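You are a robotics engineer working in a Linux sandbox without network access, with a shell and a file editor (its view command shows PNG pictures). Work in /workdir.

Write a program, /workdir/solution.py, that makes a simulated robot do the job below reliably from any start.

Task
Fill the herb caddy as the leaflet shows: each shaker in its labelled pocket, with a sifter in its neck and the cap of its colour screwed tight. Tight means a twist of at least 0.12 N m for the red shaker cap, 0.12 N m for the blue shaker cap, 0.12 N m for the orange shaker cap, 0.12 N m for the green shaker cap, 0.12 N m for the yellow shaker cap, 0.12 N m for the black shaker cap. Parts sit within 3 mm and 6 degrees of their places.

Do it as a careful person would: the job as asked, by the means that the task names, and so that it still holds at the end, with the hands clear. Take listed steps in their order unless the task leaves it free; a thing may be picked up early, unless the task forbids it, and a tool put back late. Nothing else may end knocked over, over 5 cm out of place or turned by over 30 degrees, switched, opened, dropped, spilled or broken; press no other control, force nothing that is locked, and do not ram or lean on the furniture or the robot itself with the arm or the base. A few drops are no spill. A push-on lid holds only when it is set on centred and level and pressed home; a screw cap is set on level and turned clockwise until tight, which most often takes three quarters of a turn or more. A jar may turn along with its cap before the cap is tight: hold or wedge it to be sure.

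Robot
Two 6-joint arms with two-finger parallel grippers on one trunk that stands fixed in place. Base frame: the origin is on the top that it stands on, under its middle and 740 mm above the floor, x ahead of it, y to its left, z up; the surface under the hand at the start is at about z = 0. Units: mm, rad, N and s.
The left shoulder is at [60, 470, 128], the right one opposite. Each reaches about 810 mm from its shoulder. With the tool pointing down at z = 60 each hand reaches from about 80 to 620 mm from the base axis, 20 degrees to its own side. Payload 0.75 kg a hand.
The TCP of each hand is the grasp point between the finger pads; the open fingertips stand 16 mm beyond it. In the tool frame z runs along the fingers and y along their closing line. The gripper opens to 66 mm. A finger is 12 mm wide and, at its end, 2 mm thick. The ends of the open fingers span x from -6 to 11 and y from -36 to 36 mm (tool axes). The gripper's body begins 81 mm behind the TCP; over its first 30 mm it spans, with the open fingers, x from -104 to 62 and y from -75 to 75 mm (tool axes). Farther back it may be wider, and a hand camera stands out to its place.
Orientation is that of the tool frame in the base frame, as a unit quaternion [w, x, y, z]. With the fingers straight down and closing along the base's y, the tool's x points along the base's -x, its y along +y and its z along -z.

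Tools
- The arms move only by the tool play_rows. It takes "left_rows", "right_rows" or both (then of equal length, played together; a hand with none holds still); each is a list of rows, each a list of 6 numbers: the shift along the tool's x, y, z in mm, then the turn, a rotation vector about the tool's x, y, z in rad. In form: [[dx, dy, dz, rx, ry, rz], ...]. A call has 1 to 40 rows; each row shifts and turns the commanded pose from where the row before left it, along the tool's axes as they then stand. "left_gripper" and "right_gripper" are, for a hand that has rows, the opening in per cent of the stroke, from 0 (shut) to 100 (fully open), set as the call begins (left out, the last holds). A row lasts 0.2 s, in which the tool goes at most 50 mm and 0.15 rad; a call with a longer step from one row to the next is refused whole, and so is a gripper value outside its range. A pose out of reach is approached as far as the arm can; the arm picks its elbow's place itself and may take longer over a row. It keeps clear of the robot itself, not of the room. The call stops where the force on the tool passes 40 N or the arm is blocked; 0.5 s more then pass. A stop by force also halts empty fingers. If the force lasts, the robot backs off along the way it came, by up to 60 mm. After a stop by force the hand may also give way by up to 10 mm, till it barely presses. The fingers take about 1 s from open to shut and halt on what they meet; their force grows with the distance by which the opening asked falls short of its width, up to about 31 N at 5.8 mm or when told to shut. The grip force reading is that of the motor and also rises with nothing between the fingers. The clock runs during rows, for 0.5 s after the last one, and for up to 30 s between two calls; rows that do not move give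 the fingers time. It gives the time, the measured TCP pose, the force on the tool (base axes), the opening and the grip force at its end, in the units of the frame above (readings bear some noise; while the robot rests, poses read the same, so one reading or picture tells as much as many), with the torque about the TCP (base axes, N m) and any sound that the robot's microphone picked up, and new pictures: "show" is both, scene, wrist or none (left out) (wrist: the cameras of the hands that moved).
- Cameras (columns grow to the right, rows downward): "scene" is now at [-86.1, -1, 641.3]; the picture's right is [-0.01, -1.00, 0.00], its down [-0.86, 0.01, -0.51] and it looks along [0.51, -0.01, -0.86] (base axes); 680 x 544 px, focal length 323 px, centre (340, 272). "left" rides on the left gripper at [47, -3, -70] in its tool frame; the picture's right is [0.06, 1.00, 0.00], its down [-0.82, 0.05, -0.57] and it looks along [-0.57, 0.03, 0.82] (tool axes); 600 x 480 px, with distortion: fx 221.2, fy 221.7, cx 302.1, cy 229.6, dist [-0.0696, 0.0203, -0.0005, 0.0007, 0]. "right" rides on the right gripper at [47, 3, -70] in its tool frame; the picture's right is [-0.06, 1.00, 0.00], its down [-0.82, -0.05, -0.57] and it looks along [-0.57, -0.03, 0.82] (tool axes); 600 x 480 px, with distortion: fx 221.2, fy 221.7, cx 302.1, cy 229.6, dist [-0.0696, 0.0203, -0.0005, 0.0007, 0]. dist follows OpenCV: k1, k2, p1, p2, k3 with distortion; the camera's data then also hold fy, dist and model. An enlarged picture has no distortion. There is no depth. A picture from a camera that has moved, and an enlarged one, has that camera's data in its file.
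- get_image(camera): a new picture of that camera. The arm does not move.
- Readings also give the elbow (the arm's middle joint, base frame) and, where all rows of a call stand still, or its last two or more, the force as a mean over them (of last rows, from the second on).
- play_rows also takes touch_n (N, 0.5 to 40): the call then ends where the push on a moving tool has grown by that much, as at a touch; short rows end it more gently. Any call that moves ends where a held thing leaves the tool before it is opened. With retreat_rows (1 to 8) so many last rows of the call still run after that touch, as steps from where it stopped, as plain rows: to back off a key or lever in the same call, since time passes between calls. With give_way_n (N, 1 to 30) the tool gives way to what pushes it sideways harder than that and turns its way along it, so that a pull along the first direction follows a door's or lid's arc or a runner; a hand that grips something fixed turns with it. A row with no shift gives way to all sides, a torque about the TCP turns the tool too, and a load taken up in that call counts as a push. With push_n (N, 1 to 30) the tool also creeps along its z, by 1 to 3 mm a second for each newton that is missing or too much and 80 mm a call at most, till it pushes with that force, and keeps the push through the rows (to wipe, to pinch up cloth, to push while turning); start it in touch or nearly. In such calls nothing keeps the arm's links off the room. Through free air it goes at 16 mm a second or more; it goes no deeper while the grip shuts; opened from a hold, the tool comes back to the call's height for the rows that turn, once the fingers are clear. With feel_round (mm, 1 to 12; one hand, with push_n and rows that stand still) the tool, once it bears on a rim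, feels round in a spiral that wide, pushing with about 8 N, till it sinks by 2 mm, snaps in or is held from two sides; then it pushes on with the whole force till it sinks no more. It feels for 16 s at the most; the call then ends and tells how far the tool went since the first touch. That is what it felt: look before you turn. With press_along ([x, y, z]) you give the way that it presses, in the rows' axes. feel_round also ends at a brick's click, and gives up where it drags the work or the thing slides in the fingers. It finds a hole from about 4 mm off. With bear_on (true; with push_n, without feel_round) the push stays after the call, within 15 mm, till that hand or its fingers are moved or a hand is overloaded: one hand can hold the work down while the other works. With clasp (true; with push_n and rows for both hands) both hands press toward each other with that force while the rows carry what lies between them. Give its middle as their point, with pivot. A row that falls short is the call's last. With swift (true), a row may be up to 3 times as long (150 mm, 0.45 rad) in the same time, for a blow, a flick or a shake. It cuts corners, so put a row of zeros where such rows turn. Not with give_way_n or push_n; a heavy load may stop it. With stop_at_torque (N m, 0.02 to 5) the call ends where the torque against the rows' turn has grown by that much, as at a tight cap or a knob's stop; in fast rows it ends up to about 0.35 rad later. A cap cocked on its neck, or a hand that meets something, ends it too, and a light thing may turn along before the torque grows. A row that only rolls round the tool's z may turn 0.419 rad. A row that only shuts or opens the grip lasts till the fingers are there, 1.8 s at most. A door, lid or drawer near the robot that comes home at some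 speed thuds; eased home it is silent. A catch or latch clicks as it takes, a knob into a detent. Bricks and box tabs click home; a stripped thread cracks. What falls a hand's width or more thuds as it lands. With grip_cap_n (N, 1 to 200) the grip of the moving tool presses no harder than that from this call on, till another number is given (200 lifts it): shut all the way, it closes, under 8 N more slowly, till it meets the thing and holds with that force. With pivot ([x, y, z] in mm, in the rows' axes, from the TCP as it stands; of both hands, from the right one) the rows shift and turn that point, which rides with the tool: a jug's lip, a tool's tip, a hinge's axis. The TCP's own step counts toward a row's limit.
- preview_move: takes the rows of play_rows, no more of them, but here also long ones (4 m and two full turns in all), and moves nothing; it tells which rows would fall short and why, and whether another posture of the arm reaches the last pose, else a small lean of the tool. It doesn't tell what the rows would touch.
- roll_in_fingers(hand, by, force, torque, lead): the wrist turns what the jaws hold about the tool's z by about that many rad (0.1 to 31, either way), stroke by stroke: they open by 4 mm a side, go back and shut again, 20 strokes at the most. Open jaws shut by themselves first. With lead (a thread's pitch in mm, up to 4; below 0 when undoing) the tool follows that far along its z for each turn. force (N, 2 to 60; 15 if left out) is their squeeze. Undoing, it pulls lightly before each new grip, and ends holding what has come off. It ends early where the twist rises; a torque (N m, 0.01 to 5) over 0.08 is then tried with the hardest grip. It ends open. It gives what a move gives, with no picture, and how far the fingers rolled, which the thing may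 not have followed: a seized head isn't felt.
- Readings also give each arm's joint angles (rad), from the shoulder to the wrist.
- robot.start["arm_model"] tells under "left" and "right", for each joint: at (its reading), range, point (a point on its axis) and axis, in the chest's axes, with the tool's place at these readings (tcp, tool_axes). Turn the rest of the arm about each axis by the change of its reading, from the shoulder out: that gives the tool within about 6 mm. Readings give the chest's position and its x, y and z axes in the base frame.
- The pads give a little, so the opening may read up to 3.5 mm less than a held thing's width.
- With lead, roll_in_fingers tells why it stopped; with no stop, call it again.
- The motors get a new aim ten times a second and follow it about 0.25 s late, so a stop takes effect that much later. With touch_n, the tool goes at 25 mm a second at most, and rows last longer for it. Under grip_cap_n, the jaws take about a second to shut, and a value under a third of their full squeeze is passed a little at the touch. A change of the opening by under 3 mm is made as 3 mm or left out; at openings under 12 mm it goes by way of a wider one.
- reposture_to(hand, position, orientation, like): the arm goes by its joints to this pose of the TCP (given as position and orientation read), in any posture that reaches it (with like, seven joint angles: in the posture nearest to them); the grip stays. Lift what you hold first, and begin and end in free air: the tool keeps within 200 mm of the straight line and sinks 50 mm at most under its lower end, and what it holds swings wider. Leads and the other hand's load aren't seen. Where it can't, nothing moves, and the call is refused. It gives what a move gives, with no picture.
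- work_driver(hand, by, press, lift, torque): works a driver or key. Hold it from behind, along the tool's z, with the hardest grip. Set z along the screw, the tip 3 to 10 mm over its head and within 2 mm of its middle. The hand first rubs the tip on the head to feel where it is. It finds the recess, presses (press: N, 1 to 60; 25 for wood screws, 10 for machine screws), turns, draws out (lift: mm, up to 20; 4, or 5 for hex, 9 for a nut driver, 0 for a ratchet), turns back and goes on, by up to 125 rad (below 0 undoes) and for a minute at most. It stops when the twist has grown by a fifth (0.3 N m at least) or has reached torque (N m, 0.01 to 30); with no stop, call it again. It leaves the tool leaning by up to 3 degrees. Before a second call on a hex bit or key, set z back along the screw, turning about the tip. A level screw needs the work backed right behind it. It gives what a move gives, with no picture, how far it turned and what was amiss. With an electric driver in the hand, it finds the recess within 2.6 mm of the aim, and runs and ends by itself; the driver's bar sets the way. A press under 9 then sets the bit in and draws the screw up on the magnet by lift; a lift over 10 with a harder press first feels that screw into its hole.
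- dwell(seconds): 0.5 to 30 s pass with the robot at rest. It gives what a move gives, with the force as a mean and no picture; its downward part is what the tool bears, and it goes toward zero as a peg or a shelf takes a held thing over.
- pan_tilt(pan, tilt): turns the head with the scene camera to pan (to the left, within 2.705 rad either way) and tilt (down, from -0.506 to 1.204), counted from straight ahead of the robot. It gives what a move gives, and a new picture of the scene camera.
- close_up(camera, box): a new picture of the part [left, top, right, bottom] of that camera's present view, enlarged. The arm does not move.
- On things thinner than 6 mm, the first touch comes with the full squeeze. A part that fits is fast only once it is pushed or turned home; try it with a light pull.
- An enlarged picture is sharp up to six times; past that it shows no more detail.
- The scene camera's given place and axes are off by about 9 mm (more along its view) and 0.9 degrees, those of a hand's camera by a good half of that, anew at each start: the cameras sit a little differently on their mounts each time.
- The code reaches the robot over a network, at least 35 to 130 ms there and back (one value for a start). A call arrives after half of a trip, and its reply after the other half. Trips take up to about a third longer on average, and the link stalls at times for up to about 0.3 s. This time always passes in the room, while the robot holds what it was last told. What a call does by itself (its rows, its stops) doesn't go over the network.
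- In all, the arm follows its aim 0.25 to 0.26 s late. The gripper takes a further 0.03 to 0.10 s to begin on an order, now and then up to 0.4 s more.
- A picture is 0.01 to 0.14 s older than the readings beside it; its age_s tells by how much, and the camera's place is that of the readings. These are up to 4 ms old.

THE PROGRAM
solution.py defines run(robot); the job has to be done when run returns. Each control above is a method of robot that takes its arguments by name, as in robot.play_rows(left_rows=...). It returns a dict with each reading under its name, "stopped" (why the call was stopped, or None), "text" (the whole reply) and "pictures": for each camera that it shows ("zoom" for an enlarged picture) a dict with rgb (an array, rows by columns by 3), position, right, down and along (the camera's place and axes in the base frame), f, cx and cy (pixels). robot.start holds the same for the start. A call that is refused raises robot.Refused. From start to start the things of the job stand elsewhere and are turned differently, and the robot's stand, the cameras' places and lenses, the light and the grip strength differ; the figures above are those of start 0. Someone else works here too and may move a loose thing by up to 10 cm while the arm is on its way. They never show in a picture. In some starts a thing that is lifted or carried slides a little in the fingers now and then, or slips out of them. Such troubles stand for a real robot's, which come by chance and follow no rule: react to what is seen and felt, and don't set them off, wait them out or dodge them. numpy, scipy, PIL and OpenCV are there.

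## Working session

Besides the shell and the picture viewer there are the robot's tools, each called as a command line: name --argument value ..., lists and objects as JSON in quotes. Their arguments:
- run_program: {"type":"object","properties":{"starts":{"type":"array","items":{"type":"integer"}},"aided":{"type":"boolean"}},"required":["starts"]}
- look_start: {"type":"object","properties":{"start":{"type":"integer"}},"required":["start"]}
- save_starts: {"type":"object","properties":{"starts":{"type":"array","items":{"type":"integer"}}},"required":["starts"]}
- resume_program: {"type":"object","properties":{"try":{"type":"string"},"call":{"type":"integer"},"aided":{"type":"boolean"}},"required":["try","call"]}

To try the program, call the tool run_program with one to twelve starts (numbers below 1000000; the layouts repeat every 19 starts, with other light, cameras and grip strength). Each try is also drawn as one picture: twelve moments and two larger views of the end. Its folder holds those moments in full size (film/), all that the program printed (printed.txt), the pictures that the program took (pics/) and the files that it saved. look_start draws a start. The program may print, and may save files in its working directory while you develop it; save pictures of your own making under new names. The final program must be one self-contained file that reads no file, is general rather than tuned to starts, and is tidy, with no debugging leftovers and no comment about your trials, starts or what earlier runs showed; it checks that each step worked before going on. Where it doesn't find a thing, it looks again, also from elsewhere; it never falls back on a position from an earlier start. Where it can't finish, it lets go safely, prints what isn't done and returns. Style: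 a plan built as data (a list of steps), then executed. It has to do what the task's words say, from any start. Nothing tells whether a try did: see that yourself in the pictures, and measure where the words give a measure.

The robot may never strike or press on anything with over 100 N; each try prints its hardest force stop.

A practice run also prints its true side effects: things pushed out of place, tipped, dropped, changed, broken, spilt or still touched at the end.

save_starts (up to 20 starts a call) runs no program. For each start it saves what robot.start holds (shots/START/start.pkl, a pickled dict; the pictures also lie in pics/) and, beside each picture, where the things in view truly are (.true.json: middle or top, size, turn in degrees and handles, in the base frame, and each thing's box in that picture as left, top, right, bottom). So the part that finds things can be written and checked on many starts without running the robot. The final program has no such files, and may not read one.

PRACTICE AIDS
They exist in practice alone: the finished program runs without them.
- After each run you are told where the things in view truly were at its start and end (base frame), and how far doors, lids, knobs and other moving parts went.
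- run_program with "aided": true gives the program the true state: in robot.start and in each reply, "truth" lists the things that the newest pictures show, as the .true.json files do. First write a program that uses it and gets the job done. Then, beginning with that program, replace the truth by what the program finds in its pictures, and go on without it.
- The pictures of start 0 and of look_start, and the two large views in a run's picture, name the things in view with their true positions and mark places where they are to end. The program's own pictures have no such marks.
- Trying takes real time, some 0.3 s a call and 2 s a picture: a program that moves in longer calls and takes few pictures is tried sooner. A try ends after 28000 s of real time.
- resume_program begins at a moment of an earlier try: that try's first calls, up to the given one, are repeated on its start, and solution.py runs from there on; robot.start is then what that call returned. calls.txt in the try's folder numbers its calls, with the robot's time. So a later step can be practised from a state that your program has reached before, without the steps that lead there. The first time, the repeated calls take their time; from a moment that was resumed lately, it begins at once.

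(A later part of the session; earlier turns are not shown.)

```bash
cd /workdir && cat src/p2_vision.py
```

```text
# ------------------------------------------------------------------ pictures

TABLE_RGB = np.array([200.0, 175.0, 135.0])
# hue, its tolerance, least saturation
TINTS = {"red": (0, 10, 0.42), "orange": (25, 7, 0.58), "yellow": (51, 7, 0.55),
         "green": (128, 26, 0.25), "blue": (218, 16, 0.42)}


def hsv_of(rgb):
    flat = np.ascontiguousarray(rgb, np.float32).reshape(1, -1, 3) / 255
    return np.moveaxis(cv2.cvtColor(flat, cv2.COLOR_RGB2HSV).reshape(np.shape(rgb)), -1, 0)


def likeness(kind, rgb):
    """How much each colour is of a kind, from 0 to 1."""
    if kind == "any":
        return np.ones(np.shape(rgb)[:-1])
    if kind.startswith("not "):
        return 1 - likeness(kind[4:], rgb)
    hue, saturation, value = hsv_of(rgb)

    def near(middle, tolerance):
        return ramp(-np.abs(wrapped(hue - middle, 360)), -1.6 * tolerance, -0.8 * tolerance)

    if kind == "black":
        return ramp(-value, -0.5, -0.4) * ramp(-saturation * value, -0.13, -0.09)
    if kind == "white":
        return ramp(-saturation, -0.25, -0.15) * ramp(value, 0.2, 0.3)
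    if kind == "table":
        return np.maximum(likeness("wood", rgb), ramp(value, 0.86, 0.92) * ramp(-saturation, -0.3, -0.2))
    if kind == "wood":
        return (near(38, 11) * ramp(saturation, 0.13, 0.2) * ramp(-saturation, -0.72, -0.62)
                * ramp(value, 0.25, 0.35))
    middle, tolerance, least = TINTS[kind]
    return near(middle, tolerance) * ramp(saturation, least - 0.05, least + 0.08) * ramp(value, 0.1, 0.16)


def meeting(inner, outer, within, beyond):
    """How well the colours on the two sides of an edge are of the kinds expected there."""
    if inner in ("dark", "bright"):
        rise = np.log((beyond.mean(-1) + 8) / (within.mean(-1) + 8))
        return ramp(rise if inner == "dark" else -rise, 0.05, 0.3)
    return likeness(inner, within) * likeness(outer, beyond)


def balanced(rgb, gains=(1, 1, 1)):
    """A picture times its gains, in which overexposed wood and orange have their red back."""
    red, green, blue = np.moveaxis(np.asarray(rgb, np.float32) * np.asarray(gains, np.float32), -1, 0)
    hue = np.where(blue > 0.55 * green, 40, np.where(green - blue < 0.72 * (red - blue), 27, 60))
    restored = np.maximum(red, blue + (green - blue) * 60 / hue).astype(np.float32)
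    return np.stack([np.where(rgb[..., 0] >= 244, restored, red), green, blue], -1)


def balance_of(rgb):
    """The gains that give the wood in a picture its standard colour; None if little wood shows."""
    some = balanced(rgb[::4, ::4])
    hue, saturation, value = hsv_of(some)
    wood = (hue > 20) & (hue < 70) & (saturation > 0.1) & (saturation < 0.55) & (value > 0.3) & (some[..., 1] < 250)
    return TABLE_RGB / np.median(some[wood], 0) if wood.mean() > 0.06 else None


def camera_pose(picture):
    u, _, v = np.linalg.svd(np.array([picture["right"], picture["down"], picture["along"]], float).T)
    return pose(u @ v, picture["position"])


class View:
    """A colour-balanced picture, its camera's pose, and a mask of what is known to be in the way."""

    def __init__(self, picture, camera, gains):
        self.image = balanced(picture["rgb"], gains)
        glare = ramp(picture["rgb"].min(2, keepdims=True).astype(np.float32), 205, 240)
        self.image += glare * (self.image.max(2, keepdims=True) - self.image)
        self.focal = np.array([picture["f"], picture.get("fy", picture["f"])], float)
        self.centre = np.array([picture["cx"], picture["cy"]], float) - 0.5
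        self.distortion = picture.get("dist")
        self.camera = camera
        self.size = np.array(self.image.shape[1::-1])
        self.clear = np.ones(self.image.shape[:2], np.float32)
        self.maps = {}

    def pixels_of(self, local):
        """Pixels of points given in the camera's frame."""
        flat = local[..., :2] / np.maximum(local[..., 2:], 1.0)
        if self.distortion is not None:
            k1, k2, p1, p2, k3 = self.distortion
            x, y = np.moveaxis(np.clip(flat, -4, 4), -1, 0)
            r2 = np.minimum(x * x + y * y, 4.5)
            k = 1 + r2 * (k1 + r2 * (k2 + r2 * k3))
            flat = np.stack([x * k + 2 * p1 * x * y + p2 * (r2 + 2 * x * x),
                             y * k + p1 * (r2 + 2 * y * y) + 2 * p2 * x * y], -1)
        return np.clip(flat * self.focal + self.centre, -20000, 20000)

    def pixels(self, points):
        return self.pixels_of(carried(inverse(self.camera), points))

    def sample(self, pixels, image=None):
        image = self.image if image is None else image
        flat = pixels.reshape(-1, 2).astype(np.float32)
        rows = np.vstack([flat, np.zeros((512 - len(flat) % 512, 2), np.float32)]).reshape(-1, 512, 2)
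        values = cv2.remap(image, rows, None, cv2.INTER_LINEAR, borderMode=cv2.BORDER_CONSTANT)
        return values.reshape((-1,) + image.shape[2:])[:len(flat)].reshape(pixels.shape[:-1] + image.shape[2:])

    def share(self, kind, points):
        """How much the picture shows this kind of colour at each point."""
        if kind not in self.maps:
            self.maps[kind] = likeness(kind, cv2.GaussianBlur(self.image, (0, 0), 0.7)).astype(np.float32)
        pixels = self.pixels(points)
        return self.sample(pixels, self.maps[kind]) * self.sample(pixels, self.clear)

    def shows(self, points):
        return self.sample(self.pixels(points), self.clear) > 0.99

    def without(self, bodies):
        """The same view with convex bodies, each given by points, masked."""
        view = copy.copy(self)
        view.clear = self.clear.copy()
        for points in bodies:
            local = carried(inverse(self.camera), points)
            if local[:, 2].min() > 3:
                hull = cv2.convexHull(np.round(self.pixels_of(local)).astype(np.int32))
                cv2.fillConvexPoly(view.clear, hull, 0)
                cv2.polylines(view.clear, [hull], True, 0, 5)
        return view

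    def box_round(self, points):
        """The part of the picture that holds these points, as close_up takes it."""
        pixels = self.pixels(points).reshape(-1, 2)
        low, high = np.clip(pixels.min(0), 0, self.size - 20), np.clip(pixels.max(0), 20, self.size)
        return [int(low[0]), int(low[1]), int(np.ceil(high[0])), int(np.ceil(high[1]))]


# ------------------------------------------------------------------ outlines

# Points on an edge, its direction there, a direction to its outer side, the colours on both sides,
# and how many pixels from the edge these are read at least.
Edge = namedtuple("Edge", "points along out inner outer margin", defaults=[1.5])


def circle(radius, z, count=40):
    out = heading(np.arange(count) * 2 * np.pi / count)
    return radius * out + z * UP, out


def rounded_square(half, corner, z):
    """Points round a square with round corners, and their outward normals."""
    straight = half - corner
    bend = heading(np.radians([15, 35, 55, 75]))
    side = np.array([[half, y, 0] for y in np.linspace(-straight, straight, 11)])
    points = np.vstack([side, [straight, straight, 0] + corner * bend])
    out = np.vstack([np.tile([1.0, 0, 0], (len(side), 1)), bend])
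    quarters = [turn(k * np.pi / 2 * UP).T for k in range(4)]
    return np.vstack([points @ q for q in quarters]) + z * UP, np.vstack([out @ q for q in quarters])


def facing(points, out, eye):
    """The cosine between a wall's normal and the way to the eye."""
    way = eye - points
    return np.sum(out * way, 1) / np.linalg.norm(way, axis=1)


def flanks(points, out, eye, heights, inner, outer):
    """The two upright edges along which a wall of this cross-section ends for the eye."""
    across = np.cross(UP, eye) / max(np.hypot(*eye[:2]), 1e-6)
    way = points[:, :2] - eye[:2]
    angle = np.arctan2(way @ across[:2], way @ -eye[:2] / max(np.hypot(*eye[:2]), 1e-6))
    if np.ptp(angle) > 2.2:
        return []
    ends = [angle.argmin(), angle.argmax()]
    return [Edge(at_height(points[i], 0) + np.outer(heights, UP), np.tile(UP, (len(heights), 1)),
                 np.tile(out[i], (len(heights), 1)), inner, outer) for i in ends]


def caddy_outline(eye, colour=None):
    edges = []
    for name, pocket in POCKETS.items():
        rim = ([(x, s * LABEL_HALF[1], 0, s) for s in (-1, 1) for x in np.linspace(-26, 26, 14)]
               + [(s * LABEL_HALF[0], y, s, 0) for s in (-1, 1) for y in np.linspace(-6, 6, 6)])
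        rim = np.array(rim, float)
        out = at_height(rim[:, 2:], 0)
        edges.append(Edge(at_height(rim[:, :2] + pocket + LABEL_SHIFT, CADDY_TOP),
                          np.cross(UP, out), out, name, "wood", 2.0))
    return edges


def shaker_outline(eye, colour):
    """The band's edges where it faces the eye, and the herbs: their top from above, their foot from the side."""
    sides = ("dark", "bright") if colour == "black" else (colour, "not " + colour)
    points, out = rounded_square(SHAKER_HALF, SHAKER_CORNER, 0)
    along = np.cross(UP, out)
    edges = flanks(points, out, eye, np.linspace(BAND[0] + 3, BAND[1] - 3, 8), *sides)
    for z, way in zip(BAND, (-UP, UP)):
        seen = facing(points + z * UP, out, eye) > 0.1
        edges.append(Edge(points[seen] + z * UP, along[seen], np.tile(way, (seen.sum(), 1)), *sides))
    if eye[2] - HERB_TOP < 0.6 * np.hypot(*eye[:2]):
        points = rounded_square(HERB_HALF, HERB_CORNER, HERB_FOOT)[0]
        seen = facing(points, out, eye) * np.sign(eye[2] - HERB_FOOT) > 0.1
        sides = ("dark", "bright") if colour == "black" else ("any", "any")
        return [*edges, *flanks(points, out, eye, np.linspace(HERB_FOOT + 3, BAND[0] - 3, 6), *sides),
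                Edge(points[seen], along[seen], np.tile(-UP, (seen.sum(), 1)), *sides)]
    seen = np.abs(facing(points + BAND[1] * UP, out, eye) + 0.14) < 0.14
    edges.append(Edge(points[seen] + BAND[1] * UP, along[seen], out[seen], "dark", "bright"))
    points, out = rounded_square(HERB_HALF, HERB_CORNER, HERB_TOP)
    seen = facing(points, out, eye) > -0.25
    return edges + [Edge(points[seen], along[seen], out[seen], "bright", "dark")]


def ring(radius, z, count, seen, rise, inner, outer):
    """The part of a circle that `seen` picks by its points and normals; `rise` tips its outer side up."""
    points, out = circle(radius, z, count)
    picked = seen(points, out)
    return Edge(points[picked], np.cross(UP, out[picked]), out[picked] + rise * UP, inner, outer)


def rim_outline(eye, radius, top, bevel, inner, outer, count):
    """A disc's bevelled rim: its silhouette, and the bevel's lower edge where the wall faces the eye."""
    if eye[2] < top:
        return [ring(radius - bevel / 2, top - bevel / 4, count, lambda *wall: facing(*wall, eye) > 0.05, 1, inner, outer)]
    rim, out = circle(radius, top - bevel, count)
    near = facing(rim, out, eye)
    rim += np.where(facing(rim, out + UP, eye)[:, None] < 0, bevel * (UP - out), 0)
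    return [Edge(rim[seen], np.cross(UP, out[seen]), way[seen], inner, beyond)
            for seen, way, beyond in ((near < 0, out, outer), (near > 0.08, out - UP, "any"))]


def underside_outline(eye, radius, z, count, inner, outer):
    """The silhouette of a disc's lower edge."""
    side = np.sign(eye[2] - z)
    return ring(radius, z, count, lambda *wall: side * facing(*wall, eye) > 0.05, -1, inner, outer)


def mouth_outline(eye, radius, count):
    """The edge between a hollow's shadow and the bright rim round it, if the eye looks into it."""
    return ring(radius, 0, count, lambda points, out: points[:, 2] > eye[2], 0, "dark", "bright")


def sifter_outline(eye, colour=None):
    points, out = circle(HOLE_RADIUS, SIFTER_TOP - PLATE * (eye[2] < SIFTER_TOP), 10)
    points = (np.vstack([np.zeros(3), circle(HOLE_RING, 0, 6)[0]])[:, None] + points).reshape(-1, 3)
    out = np.tile(out, (7, 1))
    edges = rim_outline(eye, SIFTER_RADIUS, SIFTER_TOP, SIFTER_BEVEL, "white", "any", 32)
    if eye[2] - SIFTER_TOP > 0.4 * np.hypot(*eye[:2]):
        return [Edge(points, np.cross(UP, out), out, "any", "white"), *edges]
    seen = apart(points + (eye - points) * points[:, 2:] / np.maximum(points[:, 2:] - eye[2], 1), np.zeros(2)) < PLUG_BORE - 1
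    return [Edge(points[seen], np.cross(UP, out[seen]), out[seen], "any", "white"), *edges,
            underside_outline(eye, SIFTER_RADIUS, PLUG_TOP, 32, "white", "any"),
            underside_outline(eye, PLUG_RADIUS, 0, 32, "white", "any"), mouth_outline(eye, PLUG_BORE, 32)]


def cap_outline(eye, colour):
    """A cap is glossy: at its foot any colour will do, and from close by a black one is merely dark."""
    sides = ("dark", "bright") if colour == "black" and np.linalg.norm(eye) < 125 else (colour, "not " + colour)
    return [*flanks(*circle(CAP_RADIUS, 0, 72), eye, np.linspace(3, CAP_TOP - 4, 6), *sides),
            underside_outline(eye, CAP_RADIUS, 0.9, 72, "any", "any" if sides[0] == "dark" else sides[1]), mouth_outline(eye, CAP_BORE, 48),
            *rim_outline(eye, CAP_RADIUS, CAP_TOP, CAP_BEVEL, *sides, 72)]


Kind = namedtuple("Kind", "outline top width symmetry")
KINDS = {"caddy": Kind(caddy_outline, CADDY_TOP, 2 * CADDY_HALF[0], 2 * np.pi),
         "shaker": Kind(shaker_outline, SHAKER_TOP, 2 * SHAKER_HALF, np.pi / 2),
         "sifter": Kind(sifter_outline, SIFTER_TOP, 2 * SIFTER_RADIUS, np.pi / 3),
         "cap": Kind(cap_outline, CAP_TOP, 2 * CAP_RADIUS, None)}


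def body_of(kind):
    """Points that span a thing, in its own frame."""
    if kind == "caddy":
        return np.vstack([at_height(grid([-1, 1], [-1, 1]).reshape(-1, 2) * CADDY_HALF, z) for z in (0, CADDY_TOP)])
    if kind == "shaker":
        return np.vstack([rounded_square(SHAKER_HALF, SHAKER_CORNER, z)[0] for z in (0, 64)]
                         + [circle(18, SHAKER_TOP, 16)[0]])
    if kind == "sifter":
        return np.vstack([circle(PLUG_RADIUS, 0, 24)[0]] + [circle(SIFTER_RADIUS, z, 24)[0] for z in (PLUG_TOP, SIFTER_TOP)])
    return np.vstack([circle(CAP_RADIUS, z, 24)[0] for z in (0, CAP_TOP)])


# ------------------------------------------------------------------ fitting an outline

# seen: the share of the edge points in view that were found; count: how many that is;
# firmness: the information that the picture gave on a nudge of the pose.
Fit = namedtuple("Fit", "pose seen count firmness")


def trace(view, T, edge, reach):
    """Looks across an edge, `reach` mm to each side, for where its two colours meet."""
    points = carried(T, edge.points)
    here = view.pixels(points)
    along = view.pixels(points + 0.1 * edge.along @ T[:3, :3].T) - here
    normal = along[:, ::-1] * [1, -1] / (np.linalg.norm(along, axis=1, keepdims=True) + 1e-9)
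    normal *= np.sign(np.sum(normal * (view.pixels(points + 0.1 * edge.out @ T[:3, :3].T) - here), 1))[:, None]
    scale = view.focal[0] / max(np.mean(carried(inverse(view.camera), points)[:, 2]), 20.0)
    span = max(reach * scale, 1.5)
    step = max(0.5, span / 24)
    side = int(np.ceil(max(edge.margin, 0.45 * scale) / step))
    half = int(np.ceil(span / step))
< truncated lines 296-322 >
...[[own[:3, :3], np.cross(own[:3, 3], own[:3, :3].T).T], [np.zeros((3, 3)), own[:3, :3]]])
    scaled /= np.asarray(doubt, float)[:, None]
    T, prior = guess, scaled.T @ scaled
    for reach in reaches:
        edges = KINDS[kind].outline(carried(inverse(T), view.camera[:3, 3]), colour)
        traces = [(edge.points,) + trace(view, T, edge, reach) for edge in edges if len(edge.points)]
        points, target, normal, found, visible, scale = (np.concatenate(part) for part in zip(*traces))
        if found.sum() < 8:
            return Fit(guess, 0.0, 0, np.zeros((6, 6)))

        def misses(at):
            return np.sum((target - view.pixels(carried(at, points))) * normal, 1)

        for _ in range(3):
            miss = misses(T)
            steps = np.diag([0.02] * 3 + [0.0004] * 3)
            slope = np.stack([(miss - misses(T @ nudge(step))) / step.sum() for step in steps], 1)
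            noise = np.maximum(0.4, 0.12 * scale)
            spread = max(1.0, 1.2 * np.median(np.abs(miss / noise)[found]))
            weight = found / (1 + (miss / noise / spread / 2.5) ** 2) ** 2 / (noise * spread) ** 2
            weight *= min(1.0, 40 / found.sum())
            firmness = slope.T @ (slope * weight[:, None])
            pull = prior @ nudge_of(inverse(guess) @ T)
            T = T @ nudge(np.linalg.solve(firmness + prior, slope.T @ (weight * miss) - pull))
    good = found & (np.abs(misses(T)) < np.maximum(0.9, 0.45 * scale))
    return Fit(T, good.sum() / max(visible.sum(), good.sum(), 1), int(good.sum()), firmness)


# ------------------------------------------------------------------ finding things

def peaks(score, places, least, spacing, most):
    """The indices of the best scores that lie at least `spacing` apart."""
    order = np.argsort(-score, axis=None)[:4000]
    order = order[score.ravel()[order] > least]
    flat, chosen = places.reshape(-1, places.shape[-1]), []
    while len(order) and len(chosen) < most:
        chosen.append(order[0])
        order = order[np.hypot(*(flat[order, :2] - flat[order[0], :2]).T) > spacing]
    return chosen


def spot_caddy(view, colour, low, high, foot):
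    """Rough poses of the caddy: where labels of the right colours lie in bare wood."""
    cell, border = 2, 70
    places = grid(np.arange(low[0] - cell * border, high[0] + cell * border, cell),
                  np.arange(low[1] - cell * border, high[1] + cell * border, cell))
    maps = {kind: cv2.blur(view.share(kind, at_height(places, foot + CADDY_TOP)), (3, 3)) for kind in (*POCKETS, "wood")}
    inner = places[border:-border, border:-border]

    def layer(kind, offset):
        i, j = border + np.round(offset / cell).astype(int)
        return maps[kind][i:i + inner.shape[0], j:j + inner.shape[1]]

    yaws = np.radians(np.arange(0, 360, 4))
    scores = []
    for yaw in yaws:
        rotation, score = turn(yaw * UP)[:2, :2], 0
        for name, pocket in POCKETS.items():
            for x in (-22, 0, 22):
                middle = pocket + LABEL_SHIFT + [x, 0]
                ink = sum(layer(name, rotation @ (middle + [0, y])) for y in (-5, 5))
                wood = np.minimum(*(layer("wood", rotation @ (middle + [0, y])) for y in (-11, 11)))
                score = score + ink * (0.2 + wood)
        scores.append(score)
    best, score = np.argmax(scores, 0), np.max(scores, 0)
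    return [standing(at_height(inner.reshape(-1, 2)[i], foot), yaws[best.ravel()[i]])
            for i in peaks(score, inner, max(2.0, 0.6 * score.max()), 30, 3)]


def spot_shaker(view, colour, low, high, foot):
    """Rough poses of a shaker: where its band shows on the faces that are turned to the camera."""
    places = at_height(grid(np.arange(low[0], high[0], 3), np.arange(low[1], high[1], 3)).reshape(-1, 2), foot)
    way = view.camera[:3, 3] - places
    front = places + SHAKER_HALF * heading(np.arctan2(way[:, 1], way[:, 0]))
    places = places[sum(view.share(colour, front + z * UP) for z in (BAND[0] + 4, BAND[1] - 4)) > 1]
    if not len(places):
        return []
    yaws = np.radians(np.arange(0, 90, 10))
    points, out = (part[::2] for part in rounded_square(SHAKER_HALF, SHAKER_CORNER, 0))
    herbs = 0.5 if colour == "black" else -1
    layers = ((BAND[0] - 4, herbs), (BAND[0] + 3, 1), (BAND[1] - 3, 1), (BAND[1] + 5, herbs))
    scores = []
    for yaw in yaws:
        wall, normal = (part @ turn(yaw * UP).T for part in (points, out))
        wall = places[:, None] + wall
        way = view.camera[:3, 3] - wall - np.mean(BAND) * UP
        slant = np.sum(way * normal, 2) / np.linalg.norm(way, axis=2)
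        front, behind = ramp(slant, 0.05, 0.4), slant < 0.1
        band = sum(weight * view.share(colour, wall + z * UP) for z, weight in layers)
        beyond = 1 - view.share("not " + colour, wall + 4 * normal + BAND[1] * UP)
        scores.append(np.sum(band * front, 1) / (front.sum(1) + 1) / (2 + max(2 * herbs, 0))
                      - np.sum(beyond * behind, 1) / (behind.sum(1) + 1))
    best, score = np.argmax(scores, 0), np.max(scores, 0)
    return [standing(places[i], yaws[best[i]] + twist) for i in peaks(score, places, 0.2, 6, 8) for twist in (0, np.pi / 4)]


def spot_sifter(view, colour, low, high, foot):
    """Rough poses of sifters: where the pattern of holes shows in white."""
    cell, half = 0.7, 17
    places = grid(np.arange(low[0] - 12, high[0] + 12, cell), np.arange(low[1] - 12, high[1] + 12, cell))
    points = at_height(places, foot + SIFTER_TOP)
    rgb = cv2.GaussianBlur(view.sample(view.pixels(points)), (0, 0), 0.6)
    plate = cv2.medianBlur(np.clip(0.8 * rgb, 0, 255).astype(np.uint8), 13)
    spots = np.minimum(np.linalg.norm(0.8 * rgb - plate, axis=2), 40).astype(np.float32)
    patch = grid(*[cell * np.arange(-half, half + 1)] * 2)
    yaws = np.radians(np.arange(0, 60, 7.5))
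    scores = []
    for yaw in yaws:
        holes = np.vstack([np.zeros(3), HOLE_RING * heading(yaw + np.arange(6) * np.pi / 3)])[:, :2]
        pattern = 1 - ramp(np.linalg.norm(patch[:, :, None] - holes, axis=3).min(2), 1.3, 3.0)
        scores.append(cv2.matchTemplate(spots, pattern.astype(np.float32), cv2.TM_CCOEFF_NORMED))
    inner = np.s_[half:-half, half:-half]
    white = cv2.blur(view.share("white", points), (2 * half, 2 * half))[inner]
    best, score = np.argmax(scores, 0), np.max(scores, 0) * ramp(white, 0.3, 0.55)
    return [standing(at_height(places[inner].reshape(-1, 2)[i], foot), yaws[best.ravel()[i]])
            for i in peaks(score, places[inner], 0.5, 25, 12)]


def spot_cap(view, colour, low, high, foot):
    """Rough poses of a cap: where a disc of its colour ends on the side away from the camera."""
    places = at_height(grid(np.arange(low[0], high[0], 2), np.arange(low[1], high[1], 2)).reshape(-1, 2), foot)
    places = places[view.share(colour, places + CAP_TOP * UP) > 0.5]
    if not len(places):
        return []
    disc = np.vstack([circle(18, CAP_TOP, 16)[0], circle(9, CAP_TOP, 6)[0]])
    away = places - view.camera[:3, 3]
    beyond = 26 * heading(np.arctan2(away[:, 1], away[:, 0])[:, None] + np.radians(np.arange(-100, 101, 20)))
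    score = (view.share(colour, places[:, None] + disc).mean(1)
             - view.share(colour, places[:, None] + beyond + CAP_TOP * UP).mean(1))
    return [standing(places[i]) for i in peaks(score, places, 0.5, 25, 4)]


SPOTTERS = {"caddy": spot_caddy, "shaker": spot_shaker, "sifter": spot_sifter, "cap": spot_cap}
LEAST_SEEN = {"caddy": 0.45, "shaker": 0.48, "sifter": 0.6, "cap": 0.45}
CLEARLY_SEEN = {"shaker": 0.62, "sifter": 0.85, "cap": 0.8}
# A thing that slants by more than this has fallen over.
LEANING = 0.45


def find(view, kind, colour, low, high, doubt, foot=2.0, guess=None):
    """Fits of the things of this kind that stand between two corners, the clearest first.

    A guess is tried as well, and gives the height and the tilt that the fits are drawn to.
    """
    reaches = (1.5, 1.2, 1, 0.8) if kind == "sifter" else (5, 4, 3, 2, 1.2, 0.8)
    roughs = [] if guess is not None and slant_of(guess) > LEANING else SPOTTERS[kind](view, colour, low, high, foot)
    if guess is not None:
        roughs = [guess] + [like(guess, rough, KINDS[kind].symmetry) for rough in roughs]
    fits = [fit_outline(view, kind, colour, rough, doubt, reaches) for rough in roughs]
    return sorted((fit for fit in fits if fit.seen >= LEAST_SEEN[kind] and fit.count >= 20), key=clarity, reverse=True)


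def clarity(fit):
    return fit.seen * np.sqrt(fit.count)


def backing(fit):
    return fit.seen * fit.count


def like(guess, rough, symmetry):
    """The guess, moved to a rough place and turned to the nearest match of its heading."""
    twist = wrapped(yaw_of(rough) - yaw_of(guess), symmetry) if symmetry else 0.0
    return pose(guess[:3, :3] @ turn(twist * UP), at_height(rough[:3, 3], guess[2, 3]))


def find_near(view, kind, colour, guess, within, doubt):
    """The clearest fit of a thing that is thought to be within some mm of a pose, or None."""
    place = guess[:3, 3]
    fits = find(view, kind, colour, place[:2] - within, place[:2] + within, doubt, place[2], guess)
    return fits[0] if fits else None


# ------------------------------------------------------------------ things that have fallen over

SLANTS = {"shaker": (20, 45, 70, 90, 110), "sifter": (25, 55, 90, 125, 155, 180), "cap": (25, 55, 90, 125, 155, 180)}


def middle_of(kind, T):
    return carried(T, KINDS[kind].top / 2 * UP)


def bottom_of(kind, T):
    return carried(T, body_of(kind))[:, 2].min()


def resting(kind, rotation, place, floor):
    """The pose of a thing, so turned, with its middle over a place and its lowest point on a floor."""
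    T = pose(rotation)
    return pose(rotation, at_height(place - middle_of(kind, T), floor - bottom_of(kind, T)))


def agreement(view, kind, colour, T, shifts):
    """How well the picture shows a thing's outline at this pose, for each of some shifts."""
    scores = []
    for edge in KINDS[kind].outline(carried(inverse(T), view.camera[:3, 3]), colour):
        within, beyond = (view.pixels(carried(T, edge.points + side * edge.out) + shifts[:, None]) for side in (-2, 2))
        if len(edge.points):
            within, beyond, clear = view.sample(within), view.sample(beyond), view.sample(within, view.clear)
            jump = ramp(np.linalg.norm(within - beyond, axis=2), 10, 40)
            scores.append(clear * jump * meeting(edge.inner, edge.outer, within, beyond))
    return np.hstack(scores).mean(1)


def level_shifts(within, step):
    return at_height(grid(*[np.arange(-within, within + 0.1, step)] * 2).reshape(-1, 2), 0)


def likeliest(view, kind, colour, roughs, shifts, count):
    """The rough poses that agree best with the picture, each at its best shift."""
    scores = np.array([agreement(view, kind, colour, T, shifts) for T in roughs])
    return [shifted(roughs[k], shifts[scores[k].argmax()]) for k in np.argsort(-scores.max(1))[:count]]


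def find_tipped(view, kind, colour, guess, within, doubt):
    """As find_near; but where that is not clear, it tries shifts of the guess, then also tips a disc to each side."""
    tips = np.vstack([slant * heading(np.arange(8) * np.pi / 4) for slant in (0.17, 0.34, 0.51)])
    tipped = [guess @ about(KINDS[kind].top / 2 * UP, turn(tip)) for tip in tips]
    best = find_near(view, kind, colour, guess, within, doubt)
    for roughs, leeway in [([guess], doubt), (tipped, (3, 3, 3, 0.1, 0.1, 0.15))][:1 if kind == "shaker" else 2]:
        if best is None or best.seen < CLEARLY_SEEN[kind]:
            fit = max((fit_outline(view, kind, colour, rough, leeway, (2.5, 2, 1.5, 1.2, 1, 0.8))
                       for rough in likeliest(view, kind, colour, roughs, level_shifts(within, min(within / 6, 2)), 8)), key=backing)
            if fit.seen >= CLEARLY_SEEN[kind] and backing(fit) > (20 if best is None else 1.1 * backing(best)):
                best = fit
    return best


def find_held(view, kind, colour, guess, tool, trust):
    """The fit of a thing that is centred between the pads, or None.

    It counts as having slid or swung there only if that fits `trust` times as well as the guess.
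    """
    best = fit_outline(view, kind, colour, guess, (2, 1, 2, 0.015, 0.01, 0.1), (3, 2.5, 2, 1.5, 1.2, 1, 0.8), tool)
    swung = [about(tool[:3, 3], turn(pitch * tool[:3, 1])) @ guess for pitch in np.arange(-0.64, 0.65, 0.08)]
    slides = grid(np.arange(-10, 11, 2), np.arange(-10, 21, 2)).reshape(-1, 2) @ tool[:3, [0, 2]].T
    other = max((fit_outline(view, kind, colour, rough, (3, 1, 3, 0.015, 0.05, 0.1), (2, 1.5, 1.2, 1, 0.8), tool)
                 for rough in likeliest(view, kind, colour, swung, slides, 8)), key=backing)
    best = other if backing(other) > trust * backing(best) else best
    return best if best.seen >= LEAST_SEEN[kind] and best.count >= 20 else None


def right_way_round(view, T):
    """A lying shaker's pose, or that pose turned end for end: its herbs reach on from the band to its foot."""
    front = heading(bearing(carried(inverse(T), view.camera[:3, 3])))

    def colours(offsets):
        spots = grid(np.arange(-12, 13, 2), np.mean(BAND) + np.asarray(offsets)).reshape(-1, 2)
        points = carried(T, 16 * front + spots[:, :1] * np.cross(UP, front) + spots[:, 1:] * UP)
        return np.log(view.sample(view.pixels(points)) + 10)

    def herb_share(side):
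        change = colours(side * np.arange(26, 34)) - np.median(colours([-18, -16, 16, 18]), 0)
        return np.mean(ramp(-np.linalg.norm(3 * change - 2 * change.mean(1, keepdims=True), axis=1), -0.4, -0.1))

    return T if herb_share(-1) > herb_share(1) else T @ about(np.mean(BAND) * UP, turn([np.pi, 0, 0]))


def find_fallen(view, kind, colour, low, high, doubt, foot=2.0):
    """Fits of things of this kind that lie or lean between two corners, the best backed first."""
    places = at_height(grid(np.arange(low[0], high[0], 3), np.arange(low[1], high[1], 3)), foot + KINDS[kind].top / 2)
    blots = cv2.blur(view.share(colour or "white", places), (9, 9))
    if kind == "sifter":
        grey = np.log(view.sample(view.pixels(places)).mean(-1) + 10)
        blots *= ramp(cv2.blur(np.abs(cv2.Laplacian(grey, -1)), (7, 7)), 0.0, 0.4)
    fits = []
    for i in peaks(blots, places, 0.3, 25, 8):
        for slant in np.radians(SLANTS[kind]):
            roughs = [resting(kind, turn(yaw * UP) @ turn([0, slant, 0]), places.reshape(-1, 3)[i], foot)
                      for yaw in np.radians(np.arange(0, 360 if np.sin(slant) > 0.1 else 60, 15))]
            for rough in likeliest(view, kind, colour, roughs, level_shifts(15, 2.5), 3):
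                T = fit_outline(view, kind, colour, rough, doubt, (3, 2.5, 2)).pose
                T = right_way_round(view, T) if kind == "shaker" and slant_of(T) > 0.9 else T
                fits.append(fit_outline(view, kind, colour, T, doubt, (2, 1.5, 1.2, 0.8)))
    return sorted((fit for fit in fits if fit.seen >= 0.58 and fit.count >= 40), key=backing, reverse=True)
```

```bash
cd /workdir && cat src/p3_arm.py
```

```text
# ------------------------------------------------------------------ the arms

JOINTS = [0, 1, 3, 4, 5, 6]
DEAD_BAND = np.array([2.5, 12.5, 6.0, 3.0, 3.0, 2.5]) / 1000
USUAL_LAG = np.array([0.0, 2.0, -7.0, 0.0, 0.0, 0.0]) / 1000
LAG_PER_MM = np.array([0.0, -0.046, 0.0, 0.0, 0.0, 0.0]) / 1000
SCATTER = np.array([1.5, 3.0, 4.0, 2.0, 3.0, 2.5]) / 1000
STRAIGHT_ELBOW, WRIST_TO_TCP, FULL_REACH, FULL_ROLL = 0.3, 200.0, 590.0, 2.8
STROKE, TIP = 66.0, 16.0
# The noise of a read place over that of a read joint, in mm per rad.
FINENESS = 250.0
STILL = [0.0] * 6
SIGHT = np.array([-0.25, 0.0, 0.97])
# What an arm's readings may be off by: joint offsets, sag of shoulder and elbow with reach,
# a shift of the arm's foot, and a nudge of the camera on its mount.
ERROR_SIZES = np.array([0.03] * 6 + [0.015] * 2 + [12, 12, 6] + [4] * 3 + [0.008] * 3)


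def fingers(opening):
    """Convex pieces that cover both fingers as the hand's camera sees them, in the tool's frame."""
    pieces = ([(8.5, 0, 16), (8.5, 2.5, 16), (-2, 0, 16), (9, 23, -18), (-42, 14, -52)],
              [(9, 23, -18), (9, 110, -22), (-42, 14, -52), (-29, 13, -67), (9, 110, -67)])
    return [(np.array(piece) + [0, opening / 2, 0]) * [1, side, 1] for piece in pieces for side in (-1, 1)]


def hand(opening):
    """Points on the outside of the fingers and of the gripper's body, in the tool's frame."""
    profile = ((-3, 9, 2.5, 16), (-7, 9, 7, 8), (-12, 9, 12, 0), (-25, 9, 23, -18), (-30, 9, 45, -24))
    half = [(x, opening / 2 + y, z) for back, front, y, z in profile for x in (back, front)]
    half += [(62, 15, -60), (25, 75, -81), (-25, 75, -81), (-70, 30, -81), (-104, 25, -81), (-104, 0, -81)]
    half += [(x, 25, z) for x in (-60, 60) for z in (-125, -170)]
    return np.vstack([np.array(half) * [1, side, 1] for side in (-1, 1)])


def read_pose(reply, side):
    w, x, y, z = reply[side + "_orientation"]
    return pose(Rotation.from_quat([x, y, z, w]).as_matrix(), reply[side + "_position"])


class Chain:
    """An arm's kinematics, both as the motors read them and as they truly are."""

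    def __init__(self, start, side):
        model = {key: np.array(value) for key, value in start["arm_model"][side].items()}
        chest = pose(np.array(start["chest axes"], float).T, start["chest position"])
        self.zero, self.limits = model["at"][JOINTS], model["range"][JOINTS]
        self.limits[2, 0] = STRAIGHT_ELBOW
        self.points = carried(chest, model["point"][JOINTS])
        self.axes = model["axis"][JOINTS] @ chest[:3, :3].T
        self.axes /= np.linalg.norm(self.axes, axis=1, keepdims=True)
        self.home = chest @ pose(turn(turn_of(model["tool_axes"].T)), model["tcp"])
        self.shoulder = self.points[1]
        self.clockwise = np.sign(self.axes[5] @ self.home[:3, 2])
        self.mount = inverse(read_pose(start, side)) @ camera_pose(start["pictures"][side])
        self.errors = np.zeros(len(ERROR_SIZES))

    def forward(self, joints):
        """The tool's pose as it would be read, and its Jacobian."""
        T, points, axes = np.eye(4), [], []
        for rotation, point, axis in zip(turn(self.axes * (joints - self.zero)[:, None]), self.points, self.axes):
            points.append(carried(T, point))
            axes.append(T[:3, :3] @ axis)
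            T = T @ pose(rotation, point - rotation @ point)
        T = T @ self.home
        return T, np.hstack([np.cross(axes, T[:3, 3] - points), axes]).T

    def backward(self, target, joints):
        """The joints, nearest to the given ones, at which this pose would be read."""
        for _ in range(40):
            T, jacobian = self.forward(joints)
            step = np.linalg.lstsq(jacobian, way_between(T, target), rcond=None)[0]
            joints = np.clip(joints + step * min(1, 0.3 / (np.abs(step).max() + 1e-12)), *self.limits.T)
            if np.abs(step).max() < 1e-5:
                break
        return joints

    def offsets(self, place):
        reach = apart(place, self.shoulder) / 450 - 1
        return self.errors[:6] + reach * np.r_[0, self.errors[6:8], 0, 0, 0]

    def true_pose(self, joints):
        place = self.forward(joints + self.errors[:6])[0][:3, 3] + self.errors[8:11]
        return shifted(self.forward(joints + self.offsets(place))[0], self.errors[8:11])

    def joints_for(self, target, near):
        offsets = self.offsets(target[:3, 3])
        return self.backward(shifted(target, -self.errors[8:11]), near + offsets) - offsets

    def camera(self):
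        """The hand camera's pose in the tool's frame."""
        return self.mount @ nudge(self.errors[11:])

    def fit_errors(self, sightings, caddy):
        """Fits the errors to sightings of the caddy: (joints, its pose for the camera, firmness).

        Returns the worst miss that is left, in standard deviations.
        """
        slack = np.diag([0.25] * 3 + [0.0012] * 3) ** 2
        weights = [np.linalg.cholesky(np.linalg.inv(np.linalg.inv(firmness) + slack)).T for *_, firmness in sightings]

        def misses(scaled):
            self.errors = scaled * ERROR_SIZES
            view = self.camera()
            return np.concatenate([scaled] + [weight @ nudge_of(inverse(caddy) @ self.true_pose(joints) @ view @ seen)
                                              for weight, (joints, seen, _) in zip(weights, sightings)])

        best = least_squares(misses, self.errors / ERROR_SIZES, ftol=1e-4)
        return float(np.abs(misses(best.x)).max())

    def looking_at(self, point, distance, roll, lean=(0, 0)):
        """A tool pose within reach from which the camera sees this point clear of the fingers."""
        azimuth = bearing(np.asarray(point) - self.shoulder)
        for outward in np.arange(lean[0], 0.9, 0.01):
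            rotation = turn(azimuth * UP) @ turn([lean[1], -outward, 0]) @ turn(roll * UP) @ DOWN
            target = pose(rotation, point - rotation @ (self.mount[:3, 3] + distance * SIGHT))
            if self.stretch(target) <= FULL_REACH - 15:
                return target
        raise Trouble("that place cannot be looked at")

    def radius(self, places):
        return apart(places, self.shoulder + self.errors[8:11])

    def stretch(self, target):
        """How far the wrist is from the shoulder when the tool has this pose."""
        wrist = target[:3, 3] - WRIST_TO_TCP * target[:3, 2]
        return float(np.linalg.norm(wrist - self.shoulder - self.errors[8:11]))

    def within_reach(self, target, point=(0, 0, 0)):
        """The pose itself, or leant outward about a point of the tool as little as it takes to reach it."""
        axis = np.cross(heading(bearing(target[:3, 3] - self.shoulder)), UP)
        for lean in np.arange(0, 0.7, 0.005):
            leant = about(carried(target, point), turn(lean * axis)) @ target
            if self.stretch(leant) <= FULL_REACH:
                return leant
        raise Trouble("that place is out of reach")

    def polar(self, T):
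        """A pose as azimuth, radius, height, two tilts and roll: good numbers to interpolate."""
        azimuth = bearing(T[:3, 3] - self.shoulder)
        local = turn(-azimuth * UP) @ T[:3, :3]
        axis = np.cross(-UP, local[:, 2])
        tilt = axis * tilt_of(T) / max(np.linalg.norm(axis), 1e-9)
        return np.array([azimuth, apart(T[:3, 3], self.shoulder), T[2, 3], *tilt[:2], yaw_of(turn(-tilt) @ local)])

    def from_polar(self, numbers):
        azimuth, radius, z, *tilt, roll = numbers
        return pose(turn(azimuth * UP) @ turn([*tilt, 0]) @ turn(roll * UP) @ DOWN,
                    at_height(self.shoulder + radius * heading(azimuth), z))

    def roll_for(self, place, yaw):
        return wrapped(yaw - bearing(np.asarray(place) - self.shoulder))


class Arm:
    """Moves one hand to true poses, making up for the dead band of each joint."""

    def __init__(self, robot, side):
        self.robot, self.side = robot, side
        self.mirror = np.array([1, 1 if side == "left" else -1, 1])
        self.chain = Chain(robot.start, side)
        self.take(robot.start)
        self.aim = self.joints.copy()
        self.lag = USUAL_LAG.copy()
        self.lost = True
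        self.held = None
        self.gains = np.ones(3)
        self.lens = View(robot.start["pictures"][side], np.eye(4), self.gains)

    def take(self, reply):
        """Keeps a reply's readings; the TCP's place, which is read more finely, refines the joints."""
        joints = np.array(reply[self.side + "_joint angles"])[JOINTS]
        T, jacobian = self.chain.forward(joints)
        slope, miss = jacobian[:3], reply[self.side + "_position"] - T[:3, 3]
        self.joints = joints + slope.T @ np.linalg.solve(slope @ slope.T + FINENESS ** 2 * np.eye(3), miss)
        self.opening = reply[self.side + "_opening"]
        self.twist = -float(self.tool[:3, 2] @ reply[self.side + "_moment"])
        self.reply = reply
        return reply

    @property
    def tool(self):
        return self.chain.true_pose(self.joints)

    @property
    def wrist(self):
        """How far the wrist is rolled clockwise."""
        return self.chain.clockwise * self.joints[5]

    @property
    def load(self):
        """Points that span the held thing, in the tool's frame."""
        return carried(self.held.pose, body_of(self.held.kind))

    def look(self, points=None):
        """A picture of the hand's camera with the fingers masked; given points, a close-up of them."""
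        if points is None:
            picture = self.robot.get_image(camera=self.side)["pictures"][self.side]
            gains = balance_of(picture["rgb"])
            self.gains = self.gains if gains is None else gains
        else:
            self.lens.camera = self.tool @ self.chain.camera()
            picture = self.robot.close_up(camera=self.side, box=self.lens.box_round(points))["pictures"]["zoom"]
        view = View(picture, self.tool @ self.chain.camera(), self.gains)
        return view.without(carried(self.tool, piece) for piece in fingers(self.opening))

    def rows(self, rows, opening=None, **options):
        options[self.side + "_rows"] = [[float(value) for value in row] for row in rows]
        if opening is not None:
            options[self.side + "_gripper"] = float(np.clip(100 * opening / STROKE, 0, 100))
        return self.take(self.robot.play_rows(**options))

    def grip(self, opening):
        self.rows([STILL], opening)

    def relax(self):
        """Stops pressing on whatever the tool touches."""
        if self.lost:
            self.regain_aim()
        else:
            self.command([self.aim_for(self.joints)])

    def aim_for(self, joints):
        """The commanded joints under which the arm rests at these."""
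        return joints + self.lag + LAG_PER_MM * self.chain.radius(self.chain.forward(joints)[0][:3, 3])

    def roll(self, angle, step, pitch=0.0, **options):
        """Rolls the tool clockwise, by at most `step` a row, following a thread of this pitch."""
        count, ahead = max(int(np.ceil(abs(angle) / step)), 1), pitch * angle / (2 * np.pi)
        aim = self.aim + np.r_[np.zeros(5), self.chain.clockwise * angle]
        self.aim = self.chain.backward(self.chain.forward(aim)[0] @ pose(None, ahead * UP), aim)
        if self.rows([[0, 0, ahead / count, 0, 0, angle / count]] * count + [STILL], **options)["stopped"]:
            self.let_feel(self.reply)

    def let_feel(self, reply):
        """Takes the reply of a call in which the robot chose its own aim."""
        self.take(reply)
        self.aim, self.lost = self.aim_for(self.joints), True
        return reply

    def regain_aim(self):
        """Sets the commanded pose anew, since it drifts over many rows and the robot changes it at a stop."""
        aim = self.aim_for(self.joints)
        T = self.chain.forward(aim)[0]
        x, y, z, w = Rotation.from_matrix(T[:3, :3]).as_quat()
        self.lost = False
        with suppress(self.robot.Refused):
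            self.take(self.robot.reposture_to(hand=self.side, position=T[:3, 3].tolist(), orientation=[w, x, y, z],
                                              like=np.insert(aim, 2, 0).tolist()))
            self.aim = aim

    def command(self, aims, opening=None):
        """Leads the commanded joints through these aims; False if the robot stopped on the way."""
        rows = []
        for aim in aims:
            count = 1
            while True:
                poses = [self.chain.forward(joints)[0] for joints in np.linspace(self.aim, aim, count + 1)]
                steps = np.array([nudge_of(inverse(a) @ b) for a, b in zip(poses, poses[1:])])
                if (np.linalg.norm(steps.reshape(-1, 2, 3), axis=2) < [49, 0.148]).all():
                    break
                count += 1
            rows.extend(steps)
            self.aim = aim
        rows.append(STILL)
        for first in range(0, len(rows), 40):
            if self.rows(rows[first:first + 40], opening)["stopped"]:
                break
        if self.reply["stopped"] or np.abs(self.aim - self.joints).max() > 0.25:
            self.let_feel(self.reply)
            return False
        return True

    def follow(self, path, opening=None, free=True):
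        """Goes through joint values, each joint led by its lag and, while it moves, by its dead band."""
        if self.lost:
            self.regain_aim()
        aims, last, way = [], self.joints, np.zeros(6)
        for joints in path:
            moves = np.abs(joints - last) > 0.0008
            way = np.where(moves, np.sign(joints - last), way)
            last = np.where(moves, joints, last)
            aims.append(self.aim_for(last) + way * DEAD_BAND)
        done = self.command(aims, opening)
        if done and free:
            self.lag += np.clip(0.25 * (last - self.joints), -0.005, 0.005)
            self.lag = np.clip(self.lag, USUAL_LAG - 0.014, USUAL_LAG + 0.014)
        return done

    def path_through(self, targets, speed):
        """Joint values, one a row, for an eased move round the shoulder through these poses."""
        chain = self.chain
        keys = np.array([chain.polar(T) for T in [self.tool, *targets]])
        change = np.abs(np.diff(keys, axis=0))
        length = np.maximum(np.linalg.norm(change[:, :3] * [keys[:, 1].max(), 1, 1], axis=1) / speed,
                            (change[:, 0] + np.linalg.norm(change[:, 3:], axis=1)) / 0.14)
        path, joints = [], self.joints
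        for first, last, rows in zip(keys, keys[1:], length):
            count = int(np.ceil(1.3 * rows + 1e-6))
            shares = np.arange(1, count + 1) / count
            for share in shares - 0.045 * np.sin(2 * np.pi * shares):
                joints = chain.joints_for(chain.within_reach(chain.from_polar(first + share * (last - first))), joints)
                path.append(joints)
        return path

    def move(self, *targets, speed=45.0, opening=None, free=True):
        """Goes through these poses, at `speed` mm a row at most."""
        if not self.follow(self.path_through(targets, speed), opening, free) and free:
            raise Trouble(f"the {self.side} arm was stopped: {self.reply['stopped']}")

    def travel(self, target, height, opening=None):
        """Goes to a pose by way of a safe height."""
        here = self.tool
        over = [raised(T, height) for T in (here, target) if T[2, 3] < height - 3]
        near = apart(here[:3, 3], target[:3, 3]) < 12 and abs(wrapped(yaw_of(here) - yaw_of(target))) < 0.3
        if not near:
            self.regain_aim()
        self.move(*([] if near else over), target, opening=opening)

    def hinged(self, joints, rise):
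        """These joints, with the shoulder alone turned so that the tool rises by some mm."""
        return joints + np.eye(6)[1] * rise / self.chain.forward(joints)[1][2, 1]

    def over(self, target, rise):
        """The pose from which a dip of this depth leads to the target."""
        return self.chain.true_pose(self.hinged(self.chain.joints_for(target, self.joints), rise))

    def dip(self, depth):
        """Lowers the tool by the shoulder alone: with the other joints at rest it keeps its line best."""
        self.follow([self.hinged(self.joints, -depth * share) for share in (0.5, 1)], free=False)

    def settle(self, target, point=(0, 0, 0), level=0.8, upright=1.5, tries=8, free=True):
        """Small moves of few joints, till a point of the tool is at its place in the target pose."""
        weights = 1 / np.array([level, level, upright, 0.02, 0.02, 0.025])
        target = self.chain.within_reach(target, point)
        for left in range(tries, -1, -1):
            tool = self.tool
            miss = weights * way_between(tool @ pose(None, point), target @ pose(None, point))
            if max(np.hypot(*miss[:2]), np.hypot(*miss[3:5]), *np.abs(miss[[2, 5]])) < 1 + 0.1 * (tries - left):
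                return True
            if left:
                jacobian = self.chain.forward(self.joints)[1]
                jacobian[:3] += np.cross(jacobian[3:].T, tool[:3, :3] @ np.asarray(point, float)).T
                self.follow([self.joints + surest_step(jacobian * weights[:, None], miss)], free=free)
        return False


def surest_step(jacobian, miss):
    """The joint step that mends a miss best, given that each joint that moves stops a little off."""
    best, least = None, np.inf
    for count in range(1, 64):
        used = np.array([count >> i & 1 for i in range(6)], bool)
        step = np.zeros(6)
        step[used] = np.linalg.lstsq(jacobian[:, used], miss, rcond=None)[0]
        cost = np.sum((jacobian @ step - miss) ** 2) + np.sum((jacobian * used * SCATTER) ** 2)
        if cost < least:
            best, least = step, cost
    return best
```

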